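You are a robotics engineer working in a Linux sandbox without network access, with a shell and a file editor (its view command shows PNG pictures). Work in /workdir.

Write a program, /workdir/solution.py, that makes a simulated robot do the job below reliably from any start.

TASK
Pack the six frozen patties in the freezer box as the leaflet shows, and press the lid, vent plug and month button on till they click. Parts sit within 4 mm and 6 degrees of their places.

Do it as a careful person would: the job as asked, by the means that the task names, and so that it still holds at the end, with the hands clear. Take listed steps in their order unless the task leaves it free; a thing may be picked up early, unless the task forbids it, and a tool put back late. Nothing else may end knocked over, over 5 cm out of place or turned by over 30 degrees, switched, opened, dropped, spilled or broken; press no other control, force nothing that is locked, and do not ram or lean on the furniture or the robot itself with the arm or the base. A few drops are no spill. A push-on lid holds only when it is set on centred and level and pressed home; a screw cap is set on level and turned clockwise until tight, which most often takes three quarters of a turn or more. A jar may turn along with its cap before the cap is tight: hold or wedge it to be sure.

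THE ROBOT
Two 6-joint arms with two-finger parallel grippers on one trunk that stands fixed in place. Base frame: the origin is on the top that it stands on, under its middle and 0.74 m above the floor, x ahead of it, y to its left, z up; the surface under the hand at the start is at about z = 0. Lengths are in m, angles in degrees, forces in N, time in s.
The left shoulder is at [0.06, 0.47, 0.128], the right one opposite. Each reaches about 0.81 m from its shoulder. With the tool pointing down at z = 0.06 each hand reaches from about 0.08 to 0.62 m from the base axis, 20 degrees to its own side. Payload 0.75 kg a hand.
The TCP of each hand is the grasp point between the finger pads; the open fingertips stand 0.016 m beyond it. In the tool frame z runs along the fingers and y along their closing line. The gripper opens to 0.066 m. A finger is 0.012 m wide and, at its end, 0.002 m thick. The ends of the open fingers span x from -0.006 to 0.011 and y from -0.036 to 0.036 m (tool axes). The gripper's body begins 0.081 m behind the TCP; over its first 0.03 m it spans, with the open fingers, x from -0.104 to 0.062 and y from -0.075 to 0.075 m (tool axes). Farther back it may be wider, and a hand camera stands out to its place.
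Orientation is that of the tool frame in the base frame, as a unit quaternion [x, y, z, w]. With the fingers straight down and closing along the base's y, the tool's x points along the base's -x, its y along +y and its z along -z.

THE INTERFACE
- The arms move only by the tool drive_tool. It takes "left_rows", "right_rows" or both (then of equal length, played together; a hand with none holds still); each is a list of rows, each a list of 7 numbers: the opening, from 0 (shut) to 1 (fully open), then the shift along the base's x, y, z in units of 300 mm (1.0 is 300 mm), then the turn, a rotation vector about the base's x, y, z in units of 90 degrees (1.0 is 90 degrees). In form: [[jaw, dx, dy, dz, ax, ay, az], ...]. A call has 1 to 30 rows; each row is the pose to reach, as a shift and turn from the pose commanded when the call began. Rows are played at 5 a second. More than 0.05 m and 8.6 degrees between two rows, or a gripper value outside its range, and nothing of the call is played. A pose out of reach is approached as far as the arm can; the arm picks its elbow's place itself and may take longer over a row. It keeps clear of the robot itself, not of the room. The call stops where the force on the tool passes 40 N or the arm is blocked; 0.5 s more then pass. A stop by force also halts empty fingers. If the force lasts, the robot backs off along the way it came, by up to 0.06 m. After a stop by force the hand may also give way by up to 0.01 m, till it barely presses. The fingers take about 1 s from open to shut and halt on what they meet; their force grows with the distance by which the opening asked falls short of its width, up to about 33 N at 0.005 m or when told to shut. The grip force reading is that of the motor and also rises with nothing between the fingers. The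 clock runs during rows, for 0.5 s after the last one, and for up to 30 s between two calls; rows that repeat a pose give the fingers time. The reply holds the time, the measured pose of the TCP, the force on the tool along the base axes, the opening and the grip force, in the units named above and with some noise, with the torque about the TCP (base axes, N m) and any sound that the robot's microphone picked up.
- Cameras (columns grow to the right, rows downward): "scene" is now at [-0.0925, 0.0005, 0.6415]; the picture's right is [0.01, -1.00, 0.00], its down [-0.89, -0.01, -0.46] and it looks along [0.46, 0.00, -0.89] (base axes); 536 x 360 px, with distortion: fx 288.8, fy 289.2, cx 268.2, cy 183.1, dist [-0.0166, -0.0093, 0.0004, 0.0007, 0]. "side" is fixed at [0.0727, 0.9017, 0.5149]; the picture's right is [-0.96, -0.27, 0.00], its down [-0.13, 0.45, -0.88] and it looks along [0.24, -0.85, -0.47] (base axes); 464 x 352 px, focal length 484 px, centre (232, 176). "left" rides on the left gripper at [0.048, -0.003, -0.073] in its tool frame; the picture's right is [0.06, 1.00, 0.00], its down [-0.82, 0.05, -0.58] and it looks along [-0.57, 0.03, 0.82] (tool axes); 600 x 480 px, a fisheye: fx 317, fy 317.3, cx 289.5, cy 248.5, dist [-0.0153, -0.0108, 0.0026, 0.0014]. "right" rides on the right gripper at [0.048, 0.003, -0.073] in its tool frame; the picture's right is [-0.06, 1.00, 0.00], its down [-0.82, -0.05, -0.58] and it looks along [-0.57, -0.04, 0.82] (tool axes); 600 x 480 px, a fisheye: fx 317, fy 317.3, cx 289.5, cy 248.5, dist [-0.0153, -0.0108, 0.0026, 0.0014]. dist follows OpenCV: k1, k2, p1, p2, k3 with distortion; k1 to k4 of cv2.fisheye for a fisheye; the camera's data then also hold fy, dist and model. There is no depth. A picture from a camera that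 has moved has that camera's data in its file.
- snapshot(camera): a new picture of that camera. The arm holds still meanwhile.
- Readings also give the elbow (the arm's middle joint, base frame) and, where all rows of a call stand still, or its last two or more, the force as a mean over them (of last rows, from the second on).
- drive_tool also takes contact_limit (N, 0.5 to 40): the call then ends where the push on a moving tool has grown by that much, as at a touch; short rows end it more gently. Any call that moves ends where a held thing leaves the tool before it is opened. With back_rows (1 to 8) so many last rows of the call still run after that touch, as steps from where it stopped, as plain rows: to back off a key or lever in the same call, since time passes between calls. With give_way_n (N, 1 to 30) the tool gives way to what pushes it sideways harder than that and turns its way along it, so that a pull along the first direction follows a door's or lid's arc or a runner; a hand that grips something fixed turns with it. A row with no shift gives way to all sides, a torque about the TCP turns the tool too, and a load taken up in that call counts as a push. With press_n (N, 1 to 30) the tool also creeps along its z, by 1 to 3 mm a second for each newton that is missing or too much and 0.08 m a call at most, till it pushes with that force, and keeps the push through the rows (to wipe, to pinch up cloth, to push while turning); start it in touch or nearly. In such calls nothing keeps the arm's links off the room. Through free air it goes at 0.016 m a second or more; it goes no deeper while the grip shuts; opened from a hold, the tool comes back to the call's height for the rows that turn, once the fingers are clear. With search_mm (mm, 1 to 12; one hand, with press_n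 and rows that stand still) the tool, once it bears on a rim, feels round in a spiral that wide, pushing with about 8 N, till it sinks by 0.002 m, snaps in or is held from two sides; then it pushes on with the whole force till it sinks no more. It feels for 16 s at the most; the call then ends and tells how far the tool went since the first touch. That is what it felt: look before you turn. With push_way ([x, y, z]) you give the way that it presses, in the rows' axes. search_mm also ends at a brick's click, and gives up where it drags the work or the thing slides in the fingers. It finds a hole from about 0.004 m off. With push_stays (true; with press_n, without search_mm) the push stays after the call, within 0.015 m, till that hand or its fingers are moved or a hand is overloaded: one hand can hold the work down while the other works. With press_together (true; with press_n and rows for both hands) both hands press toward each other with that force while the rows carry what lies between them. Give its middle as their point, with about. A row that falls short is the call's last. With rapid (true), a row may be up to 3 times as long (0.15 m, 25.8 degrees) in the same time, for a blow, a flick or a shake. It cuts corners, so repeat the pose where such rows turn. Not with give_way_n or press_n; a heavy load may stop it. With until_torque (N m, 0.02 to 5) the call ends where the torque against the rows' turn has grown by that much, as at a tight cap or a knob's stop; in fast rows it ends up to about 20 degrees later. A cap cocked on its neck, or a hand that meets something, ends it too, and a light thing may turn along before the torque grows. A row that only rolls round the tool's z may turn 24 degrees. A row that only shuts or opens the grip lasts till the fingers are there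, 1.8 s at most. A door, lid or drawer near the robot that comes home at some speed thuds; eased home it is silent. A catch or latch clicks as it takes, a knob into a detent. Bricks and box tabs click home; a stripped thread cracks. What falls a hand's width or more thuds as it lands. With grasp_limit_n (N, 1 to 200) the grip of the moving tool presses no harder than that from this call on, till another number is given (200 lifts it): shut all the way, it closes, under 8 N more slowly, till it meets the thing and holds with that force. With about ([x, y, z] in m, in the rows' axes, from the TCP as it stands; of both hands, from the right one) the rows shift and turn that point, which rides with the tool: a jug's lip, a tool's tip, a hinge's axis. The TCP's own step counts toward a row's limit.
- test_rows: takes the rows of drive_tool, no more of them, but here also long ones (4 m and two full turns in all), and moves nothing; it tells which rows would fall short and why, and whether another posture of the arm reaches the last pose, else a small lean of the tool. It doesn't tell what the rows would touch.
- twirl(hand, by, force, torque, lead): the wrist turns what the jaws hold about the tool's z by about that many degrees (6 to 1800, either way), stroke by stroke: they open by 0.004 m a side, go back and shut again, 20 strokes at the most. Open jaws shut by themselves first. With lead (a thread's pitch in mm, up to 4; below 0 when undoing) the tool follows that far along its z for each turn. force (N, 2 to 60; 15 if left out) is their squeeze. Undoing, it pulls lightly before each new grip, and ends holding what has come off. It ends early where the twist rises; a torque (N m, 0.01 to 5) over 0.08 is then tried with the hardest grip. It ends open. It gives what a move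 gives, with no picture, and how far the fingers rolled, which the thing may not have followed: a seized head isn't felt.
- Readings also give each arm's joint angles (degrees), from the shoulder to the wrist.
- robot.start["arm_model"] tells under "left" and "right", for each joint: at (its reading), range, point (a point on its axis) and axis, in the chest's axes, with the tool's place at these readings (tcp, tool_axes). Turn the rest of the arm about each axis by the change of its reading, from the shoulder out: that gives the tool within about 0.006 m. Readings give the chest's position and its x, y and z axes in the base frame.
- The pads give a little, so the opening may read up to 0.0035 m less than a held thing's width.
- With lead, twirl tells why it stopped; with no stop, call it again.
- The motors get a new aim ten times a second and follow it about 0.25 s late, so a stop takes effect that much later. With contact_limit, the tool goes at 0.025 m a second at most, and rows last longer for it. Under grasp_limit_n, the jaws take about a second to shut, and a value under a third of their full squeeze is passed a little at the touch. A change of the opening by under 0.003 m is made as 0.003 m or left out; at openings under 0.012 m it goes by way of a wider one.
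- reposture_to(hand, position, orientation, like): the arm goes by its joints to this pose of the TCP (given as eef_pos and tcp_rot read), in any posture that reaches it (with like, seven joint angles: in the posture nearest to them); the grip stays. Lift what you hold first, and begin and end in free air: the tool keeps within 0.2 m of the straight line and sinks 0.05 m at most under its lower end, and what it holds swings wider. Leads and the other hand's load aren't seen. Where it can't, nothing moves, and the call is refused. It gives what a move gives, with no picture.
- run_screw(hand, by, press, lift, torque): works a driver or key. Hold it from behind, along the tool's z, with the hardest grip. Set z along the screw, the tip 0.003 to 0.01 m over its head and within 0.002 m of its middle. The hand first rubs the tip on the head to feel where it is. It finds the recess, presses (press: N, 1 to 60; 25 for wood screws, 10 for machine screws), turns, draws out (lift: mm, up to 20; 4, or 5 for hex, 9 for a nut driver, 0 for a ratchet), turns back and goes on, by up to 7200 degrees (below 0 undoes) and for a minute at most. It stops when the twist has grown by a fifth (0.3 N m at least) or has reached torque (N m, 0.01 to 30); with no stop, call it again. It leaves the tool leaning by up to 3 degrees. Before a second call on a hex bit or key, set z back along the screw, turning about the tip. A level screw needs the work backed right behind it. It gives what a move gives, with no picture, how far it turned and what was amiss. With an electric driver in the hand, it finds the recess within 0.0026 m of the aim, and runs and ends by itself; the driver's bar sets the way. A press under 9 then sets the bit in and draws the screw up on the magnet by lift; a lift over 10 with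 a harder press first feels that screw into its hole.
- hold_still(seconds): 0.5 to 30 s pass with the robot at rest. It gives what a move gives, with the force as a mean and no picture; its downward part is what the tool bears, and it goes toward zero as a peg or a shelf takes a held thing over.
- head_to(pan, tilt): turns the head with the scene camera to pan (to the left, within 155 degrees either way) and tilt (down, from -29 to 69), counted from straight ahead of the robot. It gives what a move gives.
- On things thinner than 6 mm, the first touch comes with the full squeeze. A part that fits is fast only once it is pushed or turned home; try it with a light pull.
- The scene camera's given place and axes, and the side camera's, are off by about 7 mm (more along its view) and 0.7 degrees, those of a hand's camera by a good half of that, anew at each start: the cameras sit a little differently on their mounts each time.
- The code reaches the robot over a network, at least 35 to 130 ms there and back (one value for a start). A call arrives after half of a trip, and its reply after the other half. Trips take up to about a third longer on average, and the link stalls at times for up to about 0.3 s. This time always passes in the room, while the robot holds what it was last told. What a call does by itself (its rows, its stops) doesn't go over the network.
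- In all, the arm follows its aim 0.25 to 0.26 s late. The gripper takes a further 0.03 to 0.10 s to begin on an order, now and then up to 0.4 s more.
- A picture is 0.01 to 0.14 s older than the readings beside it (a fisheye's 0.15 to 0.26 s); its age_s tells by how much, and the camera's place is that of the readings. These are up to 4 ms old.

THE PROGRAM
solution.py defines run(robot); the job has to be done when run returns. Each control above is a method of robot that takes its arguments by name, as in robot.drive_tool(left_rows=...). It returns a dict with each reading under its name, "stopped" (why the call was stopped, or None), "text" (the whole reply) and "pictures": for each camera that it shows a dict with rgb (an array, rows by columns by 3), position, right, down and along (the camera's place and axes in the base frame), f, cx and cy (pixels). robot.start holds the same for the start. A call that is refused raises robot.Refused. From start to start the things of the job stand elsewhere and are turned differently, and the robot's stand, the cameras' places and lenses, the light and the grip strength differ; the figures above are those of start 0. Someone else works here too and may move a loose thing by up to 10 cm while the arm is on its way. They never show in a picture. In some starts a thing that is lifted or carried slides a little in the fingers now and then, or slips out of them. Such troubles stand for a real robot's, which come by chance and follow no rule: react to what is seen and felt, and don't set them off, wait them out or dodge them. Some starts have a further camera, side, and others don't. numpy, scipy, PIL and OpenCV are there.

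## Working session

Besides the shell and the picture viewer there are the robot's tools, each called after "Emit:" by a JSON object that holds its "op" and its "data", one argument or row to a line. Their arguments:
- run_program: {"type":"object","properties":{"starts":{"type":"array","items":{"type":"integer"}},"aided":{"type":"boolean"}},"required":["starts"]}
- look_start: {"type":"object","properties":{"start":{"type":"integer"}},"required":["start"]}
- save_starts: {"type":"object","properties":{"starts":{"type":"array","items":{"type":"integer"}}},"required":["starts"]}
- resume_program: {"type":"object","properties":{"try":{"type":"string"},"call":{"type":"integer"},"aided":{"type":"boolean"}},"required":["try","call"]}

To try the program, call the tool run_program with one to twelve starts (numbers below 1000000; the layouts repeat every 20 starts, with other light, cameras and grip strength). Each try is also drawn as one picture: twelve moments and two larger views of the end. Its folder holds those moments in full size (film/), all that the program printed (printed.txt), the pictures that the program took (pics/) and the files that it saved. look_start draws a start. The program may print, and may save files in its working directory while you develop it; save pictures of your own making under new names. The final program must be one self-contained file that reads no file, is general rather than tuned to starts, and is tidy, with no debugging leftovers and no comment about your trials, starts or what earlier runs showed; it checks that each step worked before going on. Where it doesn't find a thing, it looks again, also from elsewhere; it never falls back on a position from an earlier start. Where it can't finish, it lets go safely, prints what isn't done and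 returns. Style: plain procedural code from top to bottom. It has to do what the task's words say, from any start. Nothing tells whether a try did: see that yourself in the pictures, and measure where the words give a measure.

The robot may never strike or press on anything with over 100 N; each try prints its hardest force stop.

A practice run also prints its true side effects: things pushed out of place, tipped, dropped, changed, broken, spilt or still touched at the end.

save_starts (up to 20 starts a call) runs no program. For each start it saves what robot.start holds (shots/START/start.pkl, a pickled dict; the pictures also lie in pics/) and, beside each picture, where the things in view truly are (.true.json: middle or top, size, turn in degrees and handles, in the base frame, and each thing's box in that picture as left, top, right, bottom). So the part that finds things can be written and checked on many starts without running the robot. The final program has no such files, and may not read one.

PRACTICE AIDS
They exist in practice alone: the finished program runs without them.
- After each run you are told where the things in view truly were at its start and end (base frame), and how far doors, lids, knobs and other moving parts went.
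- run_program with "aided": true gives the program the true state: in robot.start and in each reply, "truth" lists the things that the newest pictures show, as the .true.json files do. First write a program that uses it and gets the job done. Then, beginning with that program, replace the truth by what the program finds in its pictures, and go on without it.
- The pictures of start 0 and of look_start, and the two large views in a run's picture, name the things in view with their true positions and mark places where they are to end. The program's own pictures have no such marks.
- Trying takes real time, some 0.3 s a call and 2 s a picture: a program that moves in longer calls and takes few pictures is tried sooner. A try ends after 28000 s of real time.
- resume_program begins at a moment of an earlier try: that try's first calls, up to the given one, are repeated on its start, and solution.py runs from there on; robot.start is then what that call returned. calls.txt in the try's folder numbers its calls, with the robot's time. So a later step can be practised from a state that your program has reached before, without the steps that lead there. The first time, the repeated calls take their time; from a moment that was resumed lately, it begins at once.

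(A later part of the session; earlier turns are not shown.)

Emit:
{"op": "run_program", "data": {
  "starts": [0],
  "aided": true
}}

```text
start 0: the program ran to its end; ended at 1342 s after 721 calls; force stops 0; side effects: none; picture: runs/011_start0/film.png
truly, at the start (base frame, m): freezer box middle [0.317, -0.007, 0.037], turned 12.0 degrees; patty rack middle [0.345, 0.358, 0.015], turned -90.0 degrees; frozen patty middle [0.282, 0.219, 0.012], turned -90.0 degrees; frozen patty middle [0.382, 0.219, 0.012], turned 40.0 degrees; patty rack middle [0.482, 0.358, 0.015], turned -90.0 degrees; frozen patty middle [0.482, 0.219, 0.012], turned -20.0 degrees; frozen patty middle [0.282, -0.219, 0.012], turned 110.0 degrees; patty rack middle [0.341, -0.358, 0.015], turned -90.0 degrees; frozen patty middle [0.382, -0.219, 0.012], turned 50.0 degrees; frozen patty middle [0.482, -0.219, 0.012], turned -180.0 degrees; freezer box lid middle [0.48, -0.351, 0.019], turned -90.0 degrees; vent plug middle [0.152, 0.235, 0.007], turned -84.0 degrees; month button middle [0.037, -0.278, 0.007], turned 132.0 degrees; red tray middle [0.382, -0.315, 0.006], turned -90.0 degrees; black tray middle [0.382, 0.315, 0.006], turned -90.0 degrees; freezer box leaflet middle [0.643, 0.0, 0.133], turned -90.0 degrees
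truly, at the end (base frame, m): freezer box middle [0.224, 0.0, 0.037], turned 2.0 degrees; patty rack middle [0.225, 0.001, 0.015], turned -178.0 degrees; frozen patty middle [0.181, 0.002, 0.016], turned -28.0 degrees; frozen patty middle [0.27, 0.002, 0.016], turned 91.0 degrees; patty rack middle [0.225, -0.001, 0.037], turned -178.0 degrees; frozen patty middle [0.181, -0.002, 0.038], turned 79.0 degrees; frozen patty middle [0.269, 0.001, 0.038], turned 30.0 degrees; patty rack middle [0.224, 0.0, 0.059], turned 1.0 degrees; frozen patty middle [0.268, 0.0, 0.06], turned -28.0 degrees; frozen patty middle [0.181, -0.001, 0.06], turned 79.0 degrees; freezer box lid middle [0.224, 0.0, 0.08], turned 1.0 degrees; vent plug middle [0.17, -0.001, 0.085], turned -103.0 degrees; month button middle [0.278, 0.002, 0.085], turned 123.0 degrees; napkin middle [0.374, 0.576, 0.025], its own corners [[0.411, 0.622, 0.001], [0.25, 0.593, 0.008], [0.405, 0.506, 0.036], [0.496, 0.531, 0.002]], 21% lying open; red tray middle [0.382, -0.316, 0.006], turned -90.0 degrees; black tray middle [0.382, 0.315, 0.006], turned -90.0 degrees
 moved [ 0.2  0.   1.5 -0. ] true [0.17, 0.0] z0.082 y-103.0 t0
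  [102] lid 1.00 n153 at [220.4  -2.   77.2] 0.8 moved [-0.2  0.2 -0.3 -0.1] true [0.224, 0.001] z0.065 y2.0 t0
off plug [ 0.5 -1.   1.8]
   > lower z 0.1095 miss [ 0.8  0.8 -3.6  0.6 -0.  -0.2] F [ 1.2 -6.8 16.5] 0.0036
SOUND [1202.3, 642] heard: snap
   > press 14 16 16 16 17 23 23 21 5 True
  [103] plug 0.71 n72 at [166.   -4.2  74.4] -19.2 moved [-0.5 -0.4 -2.9 -0. ] true [0.17, -0.001] z0.077 y-103.0 t0
  [103] lid 1.00 n154 at [220.7  -1.8  77.3] 0.7 moved [ 0.3  0.2  0.1 -0. ] true [0.224, 0.001] z0.065 y2.0 t0
off plug [-0.2 -1.6 -3. ]
===== pack [1209.2, 647] ('button', [0.025, -0.28])
  [104] button 0.97 n72 at [  30.  -277.9   -1.4] -0.0 moved [ 5.   2.1 -3.4 -0. ] true [0.037, -0.278] z0.0 y132.0 t0
  [105] button 0.83 n71 at [  30.3 -278.1   -1.2] 0.0 moved [ 0.3 -0.2  0.2  0. ] true [0.037, -0.278] z0.0 y132.0 t0
   > lower z 0.0193 miss [ 0.4  0.1 -0.  -0.2 -0.1  0. ] F [-0.9  1.2  4.6] 0.0
   > grasp right yaw 100 wrist 1 room 0.079 opening 0.0347 
  [106] held button 0.57 n58 at [ 3.2 -0.  17.8] change [ 0.4 -0.  -1.7  0.   0.1 -0. ]
  [107] held button 0.49 n57 at [ 3.1 -0.2 18.1] change [-0.1 -0.1  0.2 -0.   0.2 -0. ]
  [107] lid 1.00 n115 at [218.9   0.3  77.4] 0.4 moved [-1.8  2.1  0.  -0.3] true [0.224, 0.001] z0.065 y2.0 t0
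  [108] held button 0.52 n56 at [ 1.9 -0.1 19.5] change [-1.2  0.1  1.5 -0.   0.3  0. ]
  [108] lid 1.00 n108 at [218.8   0.   77.5] 0.4 moved [-0.  -0.2  0.1  0. ] true [0.224, 0.001] z0.065 y2.0 t0
  [109] held button 0.57 n56 at [ 1.7 -0.1 19.9] change [-0.2 -0.   0.4  0.   0.1 -0. ]
   > lower z 0.1009 miss [ 0.2 -0.2  2.5 -0.   0.1  0.1] F [-0.2 -2.   1. ] -0.0025
   > lower z 0.0984 miss [ 0.4  1.1 -0.6  0.3 -0.2 -0.1] F [-3.7 -9.  -1.6] 0.0006
   > release opening 0.0469 
  [110] button 0.73 n71 at [272.6   1.1  75.2] -9.5 moved [-0.2  1.9 -2.3  0. ] true [0.278, 0.001] z0.079 y123.0 t0
  [110] lid 1.00 n140 at [218.8  -1.2  77.3] -0.1 moved [-0.1 -1.3 -0.2 -0.6] true [0.224, 0.0] z0.065 y1.0 t0
off button [-0.6  2.4 -2. ]
   > lower z 0.1057 miss [-0.3  0.4 -4.5 -0.2  0.1  0. ] F [ 2.7  4.9 13.2] 0.0045
SOUND [1326.9, 714] heard: snap
   > press 14 11 9 13 12 15 17 19 20 10 True
  [111] button 0.65 n71 at [273.    2.2  73.6] -9.5 moved [ 0.4  1.1 -3.7 -0. ] true [0.278, 0.002] z0.077 y123.0 t0
  [111] lid 1.00 n137 at [219.2  -0.7  77.3] 0.1 moved [0.4 0.5 0.  0.2] true [0.224, 0.0] z0.065 y1.0 t0
off button [-0.6  2.8 -3.7]
END [1342.1, 721]
```

```bash
cd /workdir && ls && wc -l src/* dev/hooks.py && cat dev/b.sh && cat src/a_geom.py src/b_edges.py
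```

```text
__pycache__
dev
layouts.txt
pics
runs
shots
solution.py
src
start0
v.png
v2.png
  175 src/a_geom.py
  238 src/b_edges.py
   92 src/c_find.py
  241 src/d_arm.py
  123 src/e_look.py
  403 src/f_job.py
   93 dev/hooks.py
 1365 total
cd /workdir; for f in src/[a-f]_*.py dev/hooks.py "$@"; do cat $f; echo; echo; done > solution.py; python3 -m py_compile solution.py
import cv2
import numpy as np
from numpy.linalg import inv, norm
from scipy.spatial import ConvexHull
from scipy.spatial.transform import Rotation

# ---------------------------------------------------------------- poses

UP = np.array([0.0, 0.0, 1.0])
FINGERS_DOWN = np.diag([-1.0, 1.0, -1.0, 1.0])


def twist(d):
    """The pose with shift d[:3] and rotation vector d[3:]."""
    pose = np.eye(4)
    pose[:3, :3] = cv2.Rodrigues(np.array(d[3:6], float))[0]
    pose[:3, 3] = d[:3]
    return pose


def untwist(pose):
    return np.r_[pose[:3, 3], Rotation.from_matrix(pose[:3, :3]).as_rotvec()]


def frame(x=0.0, y=0.0, z=0.0, yaw=0.0):
    return twist([x, y, z, 0.0, 0.0, np.radians(yaw)])


def from_axes(axes, position):
    return twist(np.r_[position, Rotation.from_matrix(np.array(axes).T).as_rotvec()])


def gap(goal, pose):
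    """Shift and turn, in base axes, that take pose to goal."""
    turn = Rotation.from_matrix(goal[:3, :3] @ pose[:3, :3].T).as_rotvec()
    return np.r_[goal[:3, 3] - pose[:3, 3], turn]


def shifted(pose, d):
    """The pose shifted by d[:3] and turned by d[3:], both in base axes."""
    out = pose.copy()
    out[:3, 3] += d[:3]
    if len(d) > 3:
        out[:3, :3] = Rotation.from_rotvec(d[3:]).as_matrix() @ pose[:3, :3]
    return out


def at_height(pose, z):
    return shifted(pose, [0, 0, z - pose[2, 3]])


def mapped(pose, points):
    return np.asarray(points) @ pose[:3, :3].T + pose[:3, 3]


def yaw_of(pose):
    """Turn about the vertical in degrees; holds for things and for the tool pointing down."""
    return np.degrees(np.arctan2(-pose[0, 1], pose[1, 1]))


def tilt_of(pose):
    return np.degrees(np.arccos(min(1.0, abs(pose[2, 2]))))


def levelled(pose):
    return frame(*pose[:3, 3], yaw_of(pose))


def wrapped(angle, period=360.0):
    return (angle + period / 2) % period - period / 2


def apart(a, b):
    """Level distance between two poses."""
    return norm(a[:2, 3] - b[:2, 3])


# ---------------------------------------------------------------- cameras


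def camera_pose(pic):
    return from_axes([pic["right"], pic["down"], pic["along"]], pic["position"])


def project(pic, points):
    """Pixels of points given in the camera's frame."""
    x, y, z = points[..., 0], points[..., 1], points[..., 2]
    k = pic.get("dist", np.zeros(5))
    if pic.get("model") == "fisheye":
        r = np.hypot(x, y) + 1e-12
        t = np.minimum(np.arctan2(r, z), 1.5)
        t2 = t * t
        scale = t * (1 + t2 * (k[0] + t2 * (k[1] + t2 * (k[2] + t2 * k[3])))) / r
        a, b = x * scale, y * scale
    else:
        a, b = x / np.maximum(z, 1e-3), y / np.maximum(z, 1e-3)
        r2 = np.minimum(a * a + b * b, 2.5)
        scale = 1 + r2 * (k[0] + r2 * (k[1] + r2 * k[4]))
        a, b = (a * scale + 2 * k[2] * a * b + k[3] * (r2 + 2 * a * a),
                b * scale + k[2] * (r2 + 2 * b * b) + 2 * k[3] * a * b)
    return np.stack([pic["f"] * a + pic["cx"], pic.get("fy", pic["f"]) * b + pic["cy"]], -1)


def in_picture(pic, uv, margin=4):
    rows, cols = pic["rgb"].shape[:2]
    ok = (uv[..., 0] > margin) & (uv[..., 0] < cols - 1 - margin)
    ok &= (uv[..., 1] > margin) & (uv[..., 1] < rows - 1 - margin)
    if pic.get("model") == "fisheye":
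        ok &= np.hypot(uv[..., 0] - pic["cx"], uv[..., 1] - pic["cy"]) < pic["f"]
    return ok


def sample(image, uv):
    """The image's values at a two-dimensional array of pixels."""
    uv = uv.astype(np.float32)
    return cv2.remap(image, uv[..., 0], uv[..., 1], cv2.INTER_LINEAR, borderMode=cv2.BORDER_REPLICATE)


def smooth(pic, sigma=0.7):
    key = ("smooth", sigma)
    if key not in pic:
        pic[key] = cv2.GaussianBlur(pic["rgb"].astype(np.float32), (0, 0), sigma)
    return pic[key]


# ---------------------------------------------------------------- solids that hide what lies behind them


def solid(points, grow=0.0):
    """The planes that bound the convex hull of the points."""
    planes = np.unique(np.round(ConvexHull(points).equations, 7), axis=0)
    planes[:, 3] -= grow
    return planes


def block(cx, cy, hx, hy, z0, z1, grow=0.0):
    return solid([[cx + a * hx, cy + b * hy, z] for a in (1, -1) for b in (1, -1) for z in (z0, z1)], grow)


def drum(cx, cy, radius, z0, z1, grow=0.0):
    turn = np.arange(16) * np.pi / 8
    return solid([[cx + radius * np.cos(a), cy + radius * np.sin(a), z] for a in turn for z in (z0, z1)], grow)


def blocked(planes, eye, points, reach=1.0):
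    """Whether the line from the eye, up to reach times the way to each point, meets the solid."""
    start = planes[:, :3] @ eye + planes[:, 3]
    rate = (points - eye) @ planes[:, :3].T
    t = -start / np.where(abs(rate) < 1e-12, 1e-12, rate)
    return np.maximum(np.where(rate < 0, t, 0).max(1), 0) < np.minimum(np.where(rate >= 0, t, 99).min(1), reach)


def hidden(covers, points):
    """Which points (camera frame) lie behind one of the covers, each a pose and its solids."""
    out = np.zeros(len(points), bool)
    for pose, solids in covers:
        back = inv(pose)
        local = mapped(back, points)
        for planes in solids:
            out |= blocked(planes, back[:3, 3], local)
    return out


def gripper_solids(opening):
    blade = [[0.008, 0, 0.016], [-0.0023, 0, 0.016], [0.008, 0.002, 0.016], [-0.0023, 0.002, 0.016],
             [-0.0207, 0.005, -0.035], [-0.0207, 0.02, -0.035], [0.0136, 0.0163, -0.015], [0.0136, 0, -0.015],
             [0.016, 0, -0.035], [0.016, 0.02, -0.035]]
    root = [[x, y, z] for y in (0.003, 0.023) for x, z in
            [(0.016, -0.026), (0.027, -0.036), (0.029, -0.046), (0.024, -0.085), (-0.028, -0.085), (-0.028, -0.048),
             (-0.0207, -0.035)]]
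    solids = [solid((np.array(part) + [0, opening / 2, 0]) * [1, side, 1], 0.0013)
              for part in (blade, root) for side in (1, -1)]
    return solids + [block(-0.041, 0, 0.069, 0.09, -0.12, -0.079)]


# ---------------------------------------------------------------- edge models
# An edge point is a row: place (3), the normals of the two faces that meet there (3 + 3), and its look.

WHITE, GROOVE, BLUE, SPOT, CLEAR, TOP, BLACK, GLINT, MEAT, RED, YELLOW = range(11)
STEP, LINE, ANY = range(3)
# look: weights of red, green and blue; shape of the profile; judged by hue alone; an outline only;
# the contrast that counts half; scatter in pixels
LOOKS = np.array([
    [0.0, 0.0, 1.0, STEP, 0, 1, 0.20, 0.5],
    [-0.33, -0.33, -0.33, LINE, 0, 0, 0.03, 1.2],
    [-1.0, 0.0, 1.0, STEP, 0, 1, 0.30, 0.5],
    [1.0, 0.0, -1.0, STEP, 0, 0, 0.50, 0.4],
    [-1.0, 0.0, 1.0, STEP, 1, 1, 0.07, 0.7],
    [0.33, 0.33, 0.33, STEP, 0, 0, 0.08, 1.0],
    [-0.33, -0.33, -0.33, STEP, 0, 0, 0.30, 0.5],
    [-1.0, 0.0, 1.0, LINE, 1, 0, 0.025, 0.7],
    [0.0, 0.0, 0.0, ANY, 0, 1, 0.20, 0.8],
    [1.0, -1.0, 0.0, STEP, 0, 1, 0.20, 0.6],
    [0.0, 1.0, -1.0, STEP, 0, 1, 0.20, 0.6],
])


def line_edge(a, b, first, second, look, step=0.004, trim=0.003):
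    a, b = np.array(a, float), np.array(b, float)
    length = norm(b - a)
    count = max(2, int((length - 2 * trim) / step + 1.41))
    share = np.linspace(trim / length, 1 - trim / length, count)[:, None]
    return np.c_[a + (b - a) * share, np.tile(np.r_[first, second, look], (count, 1))]


def square_edge(cx, cy, hx, hy, z, face, look, trim=0.003):
    sides = []
    for s in (1, -1):
        sides.append(line_edge([cx + s * hx, cy - hy, z], [cx + s * hx, cy + hy, z], face, [s, 0, 0], look, trim=trim))
        sides.append(line_edge([cx - hx, cy + s * hy, z], [cx + hx, cy + s * hy, z], face, [0, s, 0], look, trim=trim))
    return np.vstack(sides)


def upright_edges(cx, cy, hx, hy, z0, z1, look):
    return np.vstack([line_edge([cx + a * hx, cy + b * hy, z0], [cx + a * hx, cy + b * hy, z1], [a, 0, 0], [0, b, 0], look)
                      for a in (1, -1) for b in (1, -1)])


def circle_edge(cx, cy, radius, z, face, look, count=36):
    turn = np.arange(count) * 2 * np.pi / count
    out = np.c_[np.cos(turn), np.sin(turn), np.zeros(count)]
    return np.c_[out * radius + [cx, cy, z], np.tile(face, (count, 1)), out, np.full(count, look)]


# Sizes of the parts. A rack's and a round part's origin is the middle of its underside,
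# the box's the middle of its rim and the lid's the middle of its top face.
BOX_X, BOX_Y, BOX_HEIGHT, BOX_WALL, BOX_FLOOR = 0.086, 0.055, 0.073, 0.003, 0.004
RACK_X, RACK_Y, RACK_HEIGHT, RACK_PLATE = 0.0815, 0.0505, 0.022, 0.004
RING_X, RING_RADIUS = 0.0435, 0.0305
LID_X, LID_Y, LID_DEPTH, LID_HANDLE, LID_PLATE = 0.09, 0.059, 0.012, 0.017, 0.004
PEG_X = {"plug": -0.0544, "button": 0.0544}
SPOT_RADIUS = {"plug": 0.015, "button": 0.021}
RADIUS = {"patty": 0.0266, "plug": 0.012, "button": 0.018}
HEIGHT = {"patty": 0.016, "plug": 0.0145, "button": 0.0145}


def rack_model():
    edges = [square_edge(0, 0, RACK_X, RACK_Y, RACK_PLATE, UP, WHITE, 0.01),
             square_edge(0, 0, RACK_X, RACK_Y, 0, -UP, WHITE, 0.01),
             square_edge(0, 0, 0.0037, 0.0275, RACK_HEIGHT, UP, TOP, 0.002)]
    solids = [block(0, 0, 0.004, 0.028, 0, RACK_HEIGHT)]
    for a in (1, -1):
        edges.append(circle_edge(a * RING_X, 0, RING_RADIUS, RACK_PLATE + 0.0005, UP, GROOVE))
        for b in (1, -1):
            post = (a * (RACK_X - 0.004), b * (RACK_Y - 0.004), 0.004, 0.004)
            edges += [square_edge(*post, RACK_HEIGHT, UP, WHITE, 0.002), upright_edges(*post, RACK_PLATE, RACK_HEIGHT, WHITE)]
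            solids.append(block(*post, 0, RACK_HEIGHT))
    return {"edges": np.vstack(edges), "solids": solids + [block(0, 0, RACK_X, RACK_Y, 0, RACK_PLATE)]}


def lid_model():
    edges = [square_edge(0, 0, LID_X, LID_Y, 0, UP, BLUE), square_edge(0, 0, LID_X, LID_Y, -LID_DEPTH, -UP, BLUE)]
    edges += [circle_edge(PEG_X[kind], 0, SPOT_RADIUS[kind], 0, UP, SPOT, 32) for kind in PEG_X]
    return {"edges": np.vstack(edges),
            "solids": [block(0, 0, 0.007, 0.025, 0, LID_HANDLE), block(0, 0, LID_X, LID_Y, -LID_DEPTH, 0)]}


def box_model():
    edges = [square_edge(0, 0, BOX_X, BOX_Y, 0, UP, CLEAR, 0.006),
             square_edge(0, 0, BOX_X, BOX_Y, -BOX_HEIGHT, -UP, CLEAR, 0.006),
             upright_edges(0, 0, BOX_X - 0.0006, BOX_Y - 0.0006, -BOX_HEIGHT, 0, CLEAR),
             square_edge(0, 0, BOX_X - 0.0012, BOX_Y - 0.0012, 0, UP, GLINT, 0.006)]
    return {"edges": np.vstack(edges), "solids": []}


def patty_model():
    radius, top = RADIUS["patty"], HEIGHT["patty"] - 0.002
    return {"edges": np.vstack([circle_edge(0, 0, radius, top, UP, MEAT, 60), circle_edge(0, 0, radius, 0.002, -UP, MEAT, 60)]),
            "solids": [drum(0, 0, radius, 0.002, top)]}


def cap_model(kind, look):
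    """A solid top over a skirt that lets some light through."""
    radius, top = RADIUS[kind], HEIGHT[kind] - 0.0015
    edges = [circle_edge(0, 0, radius, top, UP, look, 60), circle_edge(0, 0, radius, 0.0095, -UP, look, 30),
             circle_edge(0, 0, radius - 0.0004, 0, -UP, look, 60)]
    return {"edges": np.vstack(edges), "solids": [drum(0, 0, radius, 0.0095, top)]}


def finger_model(opening):
    near, far = [0.008, 0, 0.016], [-0.0023, 0, 0.016]
    lines = [(near, far, [0, -1, 1]), (far, [-0.0207, 0.0051, -0.035], [-1, -1, 0]),
             ([0.008, 0.0008, 0.016], [0.0136, 0.0163, -0.015], [0, 1, 1])]
    edges = []
    for side in (1, -1):
        for a, b, out in lines:
            a, b = (np.array([a, b]) + [0, opening / 2, 0]) * [1, side, 1]
            along = (b - a) / norm(b - a)
            face = np.cross(along, np.array(out) * [1, side, 1])
            out = np.cross(face, along)
            face *= np.sign(face @ ([0.048, 0, -0.073] - a))
            edges.append(line_edge(a, b, face / norm(face), out / norm(out), BLACK, 0.0016, 0.002))
    return {"edges": np.vstack(edges), "solids": []}


MODELS = {"box": box_model(), "rack": rack_model(), "lid": lid_model(), "patty": patty_model(),
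          "plug": cap_model("plug", RED), "button": cap_model("button", YELLOW)}
COVERS = {kind: [drum(0, 0, RADIUS[kind], 0, HEIGHT[kind], 0.0015)] if kind in RADIUS
          else [planes - [0, 0, 0, 0.0015] for planes in MODELS[kind]["solids"]] for kind in MODELS}
LEAST_SHARE = {"box": 0.5, "rack": 0.45, "lid": 0.6, "patty": 0.6, "plug": 0.45, "button": 0.45}


# ---------------------------------------------------------------- fitting a model to a picture


def edges_in_view(pic, pose, model, covers):
    """The model's edge points that the camera sees when the thing has this pose in the camera's frame."""
    edges = model["edges"]
    eye = inv(pose)[:3, 3]
    sight = eye - edges[:, :3]
    first, second = (sight * edges[:, 3:6]).sum(1) > 0, (sight * edges[:, 6:9]).sum(1) > 0
    outline = LOOKS[edges[:, 9].astype(int), 5] > 0
    edges, outline = edges[np.where(outline, first != second, first)], outline[np.where(outline, first != second, first)]
    ok = np.ones(len(edges), bool)
    beside = edges[:, :3] + 0.0006 * (edges[:, 3:6] + edges[:, 6:9])
    for planes in model["solids"]:
        ok &= ~blocked(planes, eye, beside, np.where(outline, 2.0, 1.0))
    points = mapped(pose, edges[:, :3])
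    return edges[ok & ~hidden(covers, points) & in_picture(pic, project(pic, points))]


def edge_geometry(pic, pose, edges):
    """Pixels, outward normals, and how the pixels move with a small twist of the thing."""
    points, tiny = edges[:, :3], 1e-5
    uv = project(pic, mapped(pose, points))
    rate = np.stack([project(pic, mapped(pose, points + tiny * axis)) - uv for axis in np.eye(3)], -1) / tiny
    along = np.einsum("nij,nj->ni", rate, np.cross(edges[:, 3:6], edges[:, 6:9]))
    normal = np.c_[-along[:, 1], along[:, 0]] / (norm(along, axis=1)[:, None] + 1e-9)
    outward = edges[:, 3:6] * LOOKS[edges[:, 9].astype(int), 5:6] + edges[:, 6:9]
    normal *= np.sign(np.einsum("ni,nij,nj->n", normal, rate, outward))[:, None]
    return uv, normal, np.concatenate([rate, np.cross(points[:, None, :], rate)], -1)


def contrast(inner, middle, outer, looks):
    """How strongly colours taken across an edge show the edge's look, in units of that look's contrast."""
    shape, hue = looks[..., 3], looks[..., 4] > 0
    level = np.maximum(inner.mean(-1), outer.mean(-1)) + 15
    a, m, b = ((c * looks[..., :3]).sum(-1) / np.where(hue, c.mean(-1) + 15, 1.0) for c in (inner, middle, outer))
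    raw = np.where(shape == STEP, a - b, np.where(shape == LINE, m - np.maximum(a, b), norm(inner - outer, axis=-1)))
    return raw, np.maximum(raw / np.where(hue, 1.0, level) / looks[..., 6], 0)


def edge_peaks(pic, uv, normal, looks, reach):
    """For each edge point the likeliest places along its normal (pixels), and their weights."""
    steps = np.arange(-reach - 3, reach + 3.01, 0.5)
    along = np.c_[-normal[:, 1], normal[:, 0]][:, None]
    spots = uv[:, None] + steps[None, :, None] * normal[:, None]
    colours = sum(sample(smooth(pic), spots + k * along) for k in (-2.4, -0.8, 0.8, 2.4)) / 4
    centre = np.arange(6, len(steps) - 6)
    half = np.where(looks[:, 3] == LINE, 6, 3)[:, None]
    rows = np.arange(len(uv))[:, None]
    raw, strength = contrast(colours[rows, centre - half], colours[:, centre], colours[rows, centre + half], looks[:, None])
    before, here, after = raw[:, :-2], raw[:, 1:-1], raw[:, 2:]
    weight = ((here >= before) & (here > after)) * (strength ** 2 / (1 + strength ** 2))[:, 1:-1]
    place = steps[centre[1:-1]] + 0.25 * np.clip((before - after) / np.minimum(before - 2 * here + after, -1e-9), -1, 1)
    best = np.argsort(-weight, axis=1)[:, :4]
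    return place[rows, best], weight[rows, best]


def search_edges(pic, pose, model, covers, span, turn):
    """The best match on a grid of level shifts (up to span) and turns (up to turn degrees)."""
    edges = edges_in_view(pic, pose, model, covers)
    edges = edges[::len(edges) // 120 + 1]
    if len(edges) < 8:
        return pose
    looks = LOOKS[edges[:, 9].astype(int)]
    grid = np.arange(-span, span + 1e-9, max(0.0015, span / 14))
    shifts = np.stack(np.meshgrid(grid, grid, [0.0]), -1).reshape(-1, 1, 3)
    best_score, best_pose = -1.0, pose
    for yaw in np.linspace(-turn, turn, 2 * int(np.ceil(turn / 2)) + 1):
        turned = pose @ frame(yaw=yaw)
        normal = edge_geometry(pic, turned, edges)[1]
        uv = project(pic, mapped(turned, edges[:, :3] + shifts))
        strength = contrast(*(sample(smooth(pic, 1.6), uv + k * normal) for k in (-4, 0, 4)), looks)[1]
        score = (strength ** 2 / (1 + strength ** 2)).mean(1)
        if score.max() > best_score:
            best_score, best_pose = score.max(), turned @ frame(*shifts[score.argmax(), 0])
    return best_pose


def fit_edges(pic, pose, model, covers, expected, cov):
    """Draws the model from pose onto the picture's edges, under a prior round the expected pose.

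    Gives the pose in the camera's frame, the share of edge points that found their edge, their
    number, and the information that the edges alone hold about the pose; None if too little shows.
    """
    prior = inv(cov)
    for reach, widths, starts in ((12, (4, 3, 3, 2, 2, 1.5, 1.2, 1.2), 48), (5, (1.5, 1.2, 1.0), 1), (4, (1.0, 1.0), 1)):
        edges = edges_in_view(pic, pose, model, covers)
        if len(edges) < 12:
            return None
        looks = LOOKS[edges[:, 9].astype(int)]
        uv, normal, rate = edge_geometry(pic, pose, edges)
        rate = np.einsum("ni,nij->nj", normal, rate)
        place, weight = edge_peaks(pic, uv, normal, looks, reach)
        offset = untwist(inv(expected) @ pose)
        spread = np.linalg.cholesky(inv(prior + rate.T @ rate / len(rate) / 9.0))
        tries = np.random.default_rng(0).normal(size=(starts, 6)) @ spread.T
        tries[0] = 0
        for width in widths:
            near = weight * np.exp(-0.5 * ((place - (tries @ rate.T)[:, :, None]) / width) ** 2)
            found = near.sum(2)
            aim = (near * place).sum(2) / (found + 1e-9)
            trust = found / (found + 0.3) / (looks[:, 7] ** 2 + (0.4 * width) ** 2) / 5
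            info = (rate.T * trust[:, None]) @ rate
            tries = np.linalg.solve(info + prior, ((trust * aim) @ rate - prior @ offset)[..., None])[..., 0]
        away = tries + offset
        best = np.argmax(np.minimum(found, 1).sum(1) - 0.5 * ((away @ prior) * away).sum(1))
        pose = pose @ twist(tries[best])
    return {"pose": pose, "share": np.mean(found[best] > 0.3), "count": len(edges), "info": info[best],
            "edges": edges, "found": found[best]}
```

```bash
cd /workdir && cat src/c_find.py src/d_arm.py
```

```text
# ---------------------------------------------------------------- finding things by colour in the head's picture

CELL = 0.0025
GRID = np.stack(np.meshgrid(np.arange(-0.1, 0.68, CELL), np.arange(-0.72, 0.72, CELL), [0.0], indexing="ij"), -1)[:, :, 0]
# Lowest and highest blueness, pinkness and lightness against the table's wood, and how soft these bounds are.
TINTS = {"wood": ([-0.2, -0.09, -0.7], [0.17, 0.05, 0.45], 0.02),
         "box": ([0.04, -0.04, -0.45], [0.17, 0.06, 0.35], 0.02),
         "rack": ([0.14, -0.04, -0.25], [0.4, 0.11, 1.2], 0.03),
         "patty": ([-0.18, 0.05, -0.35], [0.12, 0.24, 0.8], 0.02),
         "lid": ([0.45, -0.4, -1.1], [1.4, 0.05, 0.3], 0.08),
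         "plug": ([-1.1, 0.3, -2.4], [-0.15, 1.1, -0.05], 0.07),
         "button": ([-1.6, -1.5, -0.6], [-0.4, -0.35, 0.8], 0.1)}
LEAST_SCORE = {"rack": 0.6, "lid": 0.5, "patty": 0.55, "plug": 0.6, "button": 0.4}
LEAFLET_HALF_WIDTH = 0.21
HALF_SIZE = {"box": (BOX_X, BOX_Y), "rack": (RACK_X, RACK_Y), "lid": (LID_X, LID_Y)}


def tints_at(pic, height):
    """The picture laid flat at this height, as blueness, pinkness and lightness against the table's wood."""
    uv = project(pic, mapped(inv(camera_pose(pic)), GRID + height * UP))
    red, green, blue = np.log(sample(smooth(pic), uv) + 6).transpose(2, 0, 1)
    tints, shown = np.dstack([(blue - red) / 2, (blue + red) / 2 - green, green]), in_picture(pic, uv, 0)
    wood = shown & (abs(GRID[..., 0] - 0.22) < 0.2) & (abs(GRID[..., 1]) < 0.2)
    return np.where(shown[..., None], tints - np.median(tints[wood], axis=0), 0)


def likeness(tints, kind):
    low, high, soft = TINTS[kind]
    inside = np.minimum(tints - low, high - tints) / (soft * np.array([1, 1, 4]))
    return np.clip(0.5 + 0.5 * inside.min(-1), 0, 1).astype(np.float32)


def outside(kind, pose, points):
    """How far points lie outside the footprint of a thing; below zero inside."""
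    local = mapped(inv(levelled(pose)), points)[..., :2]
    if kind in RADIUS:
        return norm(local, axis=-1) - RADIUS[kind]
    beyond = abs(local) - HALF_SIZE[kind]
    return norm(np.maximum(beyond, 0), axis=-1) + np.minimum(beyond.max(-1), 0)


def band_mean(image, kind, yaw, inner, outer):
    """At each place, the image's mean over a band round the outline of a thing that stands there."""
    steps = np.arange(-48, 49) * CELL
    depth = outside(kind, frame(yaw=yaw), np.stack(np.meshgrid(steps, steps, [0.0], indexing="ij"), -1)[:, :, 0])
    band = ((depth >= inner) & (depth < outer)).astype(np.float32)
    return cv2.filter2D(image, -1, band / band.sum())


def sightings(pic, kind, height, allowed):
    """The places where the thing's colour fills its outline and ends there, the best first."""
    tints = tints_at(pic, height)
    own = likeness(tints, kind)
    foreign = np.max([likeness(tints, other) for other in (kind, "rack", "lid", "patty")], axis=0)
    yaws, rim = ([0.0], 0.02) if kind in RADIUS else (np.arange(-90.0, 90.0, 6.0), 0.013)
    scores = np.array([band_mean(own, kind, yaw, -0.025, -0.002) * (1 - band_mean(foreign, kind, yaw, 0.005, rim))
                       for yaw in yaws])
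    score, found = scores.max(0) * allowed, []
    while len(found) < 8:
        peak = np.unravel_index(cv2.GaussianBlur(score, (0, 0), 1.5).argmax(), score.shape)
        if score[peak] < LEAST_SCORE[kind]:
            break
        found.append(frame(*GRID[peak][:2], height, yaws[scores[:, peak[0], peak[1]].argmax()]))
        score = score * (outside(kind, found[-1], GRID) > 0.02)
    return found


def sight_box(pic, allowed, filled):
    """Fits the box's outline round the likeliest patches of clear plastic and filling; the best fit comes first."""
    tints = tints_at(pic, BOX_HEIGHT / 2)
    own = np.max([likeness(tints, kind) for kind in (("box", "rack", "patty") if filled else ("box",))], axis=0)
    score = (cv2.GaussianBlur(own, (0, 0), 0.035 / CELL) - 0.8 * cv2.GaussianBlur(own, (0, 0), 0.09 / CELL)) * allowed
    camera, found = camera_pose(pic), []
    for _ in range(2):
        peak = np.unravel_index(score.argmax(), score.shape)
        pose = search_edges(pic, inv(camera) @ frame(*GRID[peak][:2], BOX_HEIGHT), MODELS["box"], [], 0.04, 90)
        fit = fit_edges(pic, pose, MODELS["box"], [], pose, np.diag([0.008, 0.008, 0.004, 0.01, 0.01, 0.1]) ** 2)
        if fit and fit["share"] > 0.25:
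            found.append((fit["share"] * score[peak], at_height(levelled(camera @ fit["pose"]), BOX_HEIGHT)))
        score = score * (norm(GRID - GRID[peak], axis=-1) > 0.1)
    return [pose for _, pose in sorted(found, key=lambda entry: -entry[0])]


def sight_leaflet(pic):
    """The middle of the leaflet's foot: where the nearest wide stretch of printed paper begins."""
    tints = tints_at(pic, 0.0)
    paper = np.maximum(likeness(tints, "rack"), likeness(tints, "lid"))
    stripes = cv2.blur(paper, (int(2 * LEAFLET_HALF_WIDTH / CELL), 1)) * (abs(GRID[..., 1]) < 0.25)
    rows = np.flatnonzero(stripes.max(1) > 0.6)
    if len(rows) == 0:
        return np.array([GRID[-1, 0, 0], 0.0])
    return GRID[rows[0], stripes[rows[0]:rows[0] + 6].mean(0).argmax(), :2]
# ---------------------------------------------------------------- the arms
# An arm's state is what its readings get wrong (six joint offsets, a twist of the tool and a height),
# followed by x, y, z and yaw of the thing that its camera looked at last.

JOINTS = [0, 1, 3, 4, 5, 6]
PLAY = np.radians([0.16, 0.82, 0.37, 0.11, 0.14, 0.15])  # how far friction lets each joint trail its command
STICKING = np.radians(0.2)  # and how much farther before a joint at rest breaks loose
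STATE_SPREAD = np.r_[np.radians([1.2] * 6), [0.002] * 3, np.radians([0.7, 0.7, 1.5]), 0.002, np.ones(4)]
FULL_OPENING = 0.066
TRAVEL_HEIGHT = 0.14
WRIST_RANGE = 165.0
GRIP_FORCE, PRESS_FORCE = 15.0, 34.0
GRIP_WIDTH = {"box": 0.0026, "rack": 0.0073, "lid": 0.0155, "patty": 0.0525, "plug": 0.0228, "button": 0.0347}
ROW_UNITS = np.array([0.3] * 3 + [np.pi / 2] * 3)
BODY = np.array([[x, y, -0.081] for x in np.linspace(-0.104, 0.062, 7) for y in np.linspace(-0.075, 0.075, 7)])


class Trouble(Exception):
    """A step did not work."""


def new_arm(start, name):
    model = start["arm_model"][name]
    chest = from_axes(start["chest axes"], start["chest position"])
    axes = np.array(model["axis"])[JOINTS] @ chest[:3, :3].T
    arm = {"name": name, "axes": axes / norm(axes, axis=1)[:, None], "points": mapped(chest, model["point"])[JOINTS],
           "zero": np.radians(model["at"])[JOINTS], "range": np.radians(model["range"])[JOINTS],
           "zero pose": chest @ from_axes(model["tool_axes"], model["tcp"]),
           "state": np.zeros(17), "cov": np.diag(STATE_SPREAD ** 2), "linked": None,
           "play": np.zeros(6), "jaw": FULL_OPENING, "held": None}
    take_readings(arm, start)
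    arm["mount"] = arm["stated mount"] = inv(chain(arm, arm["joints"])[0]) @ camera_pose(start["pictures"][name])
    return arm


def chain(arm, joints):
    """The tool's pose as it is read at these joint angles, and how it moves with each of them."""
    pose, axes, points = np.eye(4), [], []
    for axis, point, angle in zip(arm["axes"], arm["points"], joints - arm["zero"]):
        axes.append(pose[:3, :3] @ axis)
        points.append(mapped(pose, point))
        turn = twist(np.r_[0, 0, 0, axis * angle])
        turn[:3, 3] = point - turn[:3, :3] @ point
        pose = pose @ turn
    pose = pose @ arm["zero pose"]
    return pose, np.c_[np.cross(axes, pose[:3, 3] - np.array(points)), axes].T


def solve_chain(arm, pose, joints):
    for _ in range(20):
        reached, rate = chain(arm, joints)
        miss = gap(pose, reached)
        if norm(miss) < 2e-5:
            return joints
        joints = joints + np.clip(np.linalg.solve(rate.T @ rate + 1e-6 * np.eye(6), rate.T @ miss), -0.3, 0.3)
    raise Trouble("a place is out of the %s arm's reach" % arm["name"])


def tool_pose(arm, state=None):
    """Where the tool truly is, as far as the arm's errors are known."""
    state = arm["state"] if state is None else state
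    return frame(z=state[12]) @ chain(arm, arm["joints"] + state[:6])[0] @ twist(state[6:12])


def joints_for(arm, pose, joints):
    state = arm["state"]
    return solve_chain(arm, frame(z=-state[12]) @ pose @ inv(twist(state[6:12])), joints + state[:6]) - state[:6]


def take_readings(arm, reply):
    """Joint angles that agree best with both the angles and the pose that were read, each of them rounded."""
    name = arm["name"]
    pose = twist(np.r_[reply[name + "_eef_pos"], Rotation.from_quat(reply[name + "_tcp_rot"]).as_rotvec()])
    joints = np.radians(reply[name + "_joint angles"])[JOINTS]
    reached, rate = chain(arm, joints)
    weight = np.array([100.0] * 3 + [0.7] * 3)
    arm["joints"] = joints + np.linalg.solve((rate.T * weight) @ rate + np.eye(6), (rate.T * weight) @ gap(pose, reached))
    arm["opening"] = reply[name + "_opening"]
    arm["force"] = np.array(reply.get(name + "_mean force", reply[name + "_ft_force"]))


def unrolled(arm, pose):
    """A pose as bearing and distance from the shoulder, height, turn of the wrist and lean of the tool."""
    dx, dy = pose[:2, 3] - arm["points"][0, :2]
    bearing, yaw = np.degrees(np.arctan2(dy, dx)), yaw_of(pose)
    lean = untwist(inv(frame(yaw=yaw) @ FINGERS_DOWN) @ pose)[3:]
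    return np.r_[bearing, np.hypot(dx, dy), pose[2, 3], wrapped(yaw - bearing), lean]


def rolled(arm, parts):
    upright = frame(*arm["points"][0, :2], 0, parts[0]) @ frame(parts[1], 0, parts[2], parts[3]) @ FINGERS_DOWN
    return upright @ twist(np.r_[0, 0, 0, parts[4:]])


def led(play, step):
    """How far the command must lead each joint after this step of the joints."""
    bound = np.maximum(PLAY, np.minimum(abs(play), PLAY + STICKING) - abs(step))
    return np.clip(play + 8 * step, -bound, bound)


def send(rig, arm, commands, still=1, **options):
    """Plays a list of joint commands as rows, and keeps track of how far the command leads the joints."""
    commands = [arm["joints"] + arm["play"]] + commands
    commands += commands[-1:] * still
    poses = [chain(arm, command)[0] for command in commands]
    rows = [[arm["jaw"] / FULL_OPENING] + (gap(pose, poses[0]) / ROW_UNITS).tolist() for pose in poses[1:]]
    reply = rig["robot"].drive_tool(**{arm["name"] + "_rows": rows}, **options)
    take_readings(arm, reply)
    arm["play"] = commands[-1] - arm["joints"]
    rig["clicks"] += any("snap" in line or "click" in line for line in reply["text"].split("\n") if "heard" in line)
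    if arm["held"] and arm["opening"] < GRIP_WIDTH[arm["held"]["kind"]] / 2:
        rig["lost"], arm["held"] = arm["held"], None
        arm["play"] = np.zeros(6)
        raise Trouble("the %s slipped out of the fingers" % rig["lost"]["kind"])
    if reply["stopped"]:
        arm["play"] = np.zeros(6)
        raise Trouble("the %s arm was stopped: %s" % (arm["name"], reply["stopped"]))


def drive(rig, arm, path):
    """Plays a list of tool poses, leading each joint by what its friction holds back."""
    began = joints = arm["joints"]
    play, commands = arm["play"], []
    for pose in path:
        goal = joints_for(arm, pose, joints)
        joints, play = goal, led(play, goal - joints)
        commands.append(joints + play)
    send(rig, arm, commands)
    sliding = (abs(arm["joints"] - began) > 0.002) & (abs(play) >= PLAY)
    arm["play"] = np.where(sliding, play, np.clip(arm["play"], -PLAY - STICKING, PLAY + STICKING))


def between(arm, start, goal, share):
    """A pose on the way from start to goal: nearly a straight line, but never close past the shoulder."""
    a, b = unrolled(arm, start), unrolled(arm, goal)
    parts, swing = a + (b - a) * share, np.radians(b[0] - a[0])
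    parts[1] = max(parts[1] * np.cos(swing / 2) / np.cos(swing * (share - 0.5)), min(a[1], b[1], 0.28))
    return rolled(arm, parts)


def move(rig, arm, goal, step=0.035):
    """Eases the tool to the goal, by at most about step in a row."""
    here = tool_pose(arm)
    start, end = unrolled(arm, here), unrolled(arm, goal)
    way = end - start
    length = norm([np.radians(way[0]) * max(start[1], end[1]), way[1], way[2]])
    turn = max(norm([way[0] + way[3], *np.degrees(way[4:])]), abs(way[3]) / 2)
    count = int(1.5 * max(length / step, turn / 7.0)) + 4
    if count > 27:
        move(rig, arm, between(arm, here, goal, 0.5), step)
        return move(rig, arm, goal, step)
    drive(rig, arm, [between(arm, here, goal, s * s * (3 - 2 * s)) for s in np.arange(1, count + 1) / count])


def settle(rig, arm, goal, within=0.0006):
    """Moves to the goal and corrects until the tool is there sideways."""
    for _ in range(7):
        move(rig, arm, goal, 0.015)
        miss = gap(goal, tool_pose(arm))
        if max(norm(miss[:2]), abs(miss[2]) / 4, norm(miss[3:]) * 0.08) < within:
            break


def lower(rig, arm, goal, step):
    """Straight down to the goal in short steps; gives the height that is left where something is in the way."""
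    height = tool_pose(arm)[2, 3]
    for z in np.linspace(height, goal[2, 3], int((height - goal[2, 3]) / step) + 2)[1:]:
        force = arm["force"][2]
        move(rig, arm, at_height(goal, z), 0.01)
        behind = tool_pose(arm)[2, 3] - z
        if behind > 0.002 and arm["force"][2] - force < 8:
            move(rig, arm, at_height(goal, z), 0.01)
        if tool_pose(arm)[2, 3] - z > max(0.002, 0.6 * behind):
            break
    return tool_pose(arm)[2, 3] - goal[2, 3]


def rise(rig, arm, height, step=0.035):
    """Straight up; the first stretch is made in short moves, each of which keeps the tool on its line."""
    start = tool_pose(arm)
    for z in start[2, 3] + np.array([0.008, 0.025]):
        if z < height - 0.01:
            move(rig, arm, at_height(start, z), 0.01)
    if start[2, 3] < height - 0.005:
        move(rig, arm, at_height(start, height), step)


def press(rig, arm, lowest):
    """Pushes down harder and harder until a click is heard. Only shoulder and elbow are loaded, so the tip stays put."""
    clicks, spot = rig["clicks"], tool_pose(arm)
    for _ in range(16):
        if rig["clicks"] > clicks or arm["force"][2] > PRESS_FORCE or tool_pose(arm)[2, 3] < lowest:
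            break
        rate = chain(arm, arm["joints"])[1]
        load = rate[2] * [0, 1, 1, 0, 0, 0]
        drift = gap(at_height(spot, tool_pose(arm)[2, 3]), tool_pose(arm))
        more = 0.5 * np.linalg.solve(rate, drift) - 0.002 * load / (load @ load)
        send(rig, arm, [arm["joints"] + arm["play"] + share * more for share in (0.5, 1.0)], still=2)
    move(rig, arm, at_height(spot, tool_pose(arm)[2, 3]), 0.01)
    return rig["clicks"] > clicks


def set_jaw(rig, arm, opening):
    arm["jaw"] = opening
    send(rig, arm, [], still=3, grasp_limit_n=GRIP_FORCE)


def spare_reach(arm, pose):
    """How much farther out the arm could hold the tool at this height."""
    return 0.585 - 0.3 * max(pose[2, 3] - 0.08, 0) - unrolled(arm, pose)[1]


def room(rig, arm, pose):
    """The least distance from the gripper's body to the head's post, the arm's own foot and the leaning leaflet."""
    points = mapped(pose, BODY)
    post = norm(points[:, :2], axis=1) - 0.035
    foot = norm(points[:, :2] - arm["points"][0, :2], axis=1) - 0.055
    leaflet = np.maximum(rig["leaflet"][0] + 0.3 * points[:, 2] - points[:, 0],
                         abs(points[:, 1] - rig["leaflet"][1]) - LEAFLET_HALF_WIDTH)
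    return min(post.min(), foot.min(), leaflet.min())


def travel(rig, arm, goal, height=TRAVEL_HEIGHT):
    """Up to the height, over to the goal and down to it. Where room is short, the wrist turns out in the open."""
    rise(rig, arm, height)
    here, over = tool_pose(arm), at_height(goal, max(height, goal[2, 3]))
    rooms = [room(rig, arm, between(arm, here, over, share)) for share in np.linspace(0, 1, 25)]
    if min(rooms) < min(rooms[0], rooms[-1], 0.025) - 0.003:
        for end in (here, over):
            open_place = np.array([-35 * np.sign(arm["points"][0, 1]), 0.3, over[2, 3], unrolled(arm, end)[3], 0, 0, 0])
            move(rig, arm, rolled(arm, open_place))
    move(rig, arm, over)
    if goal[2, 3] < height:
        move(rig, arm, goal)


def park(rig, arm, outward=0.0):
    """Takes the hand aside, out of the head's view and the other hand's way."""
    goal = rolled(arm, np.array([outward * np.sign(arm["points"][0, 1]), 0.23, 0.21, 0, 0, 0, 0]))
    if norm(gap(goal, tool_pose(arm))[:3]) > 0.03:
        travel(rig, arm, goal)
```

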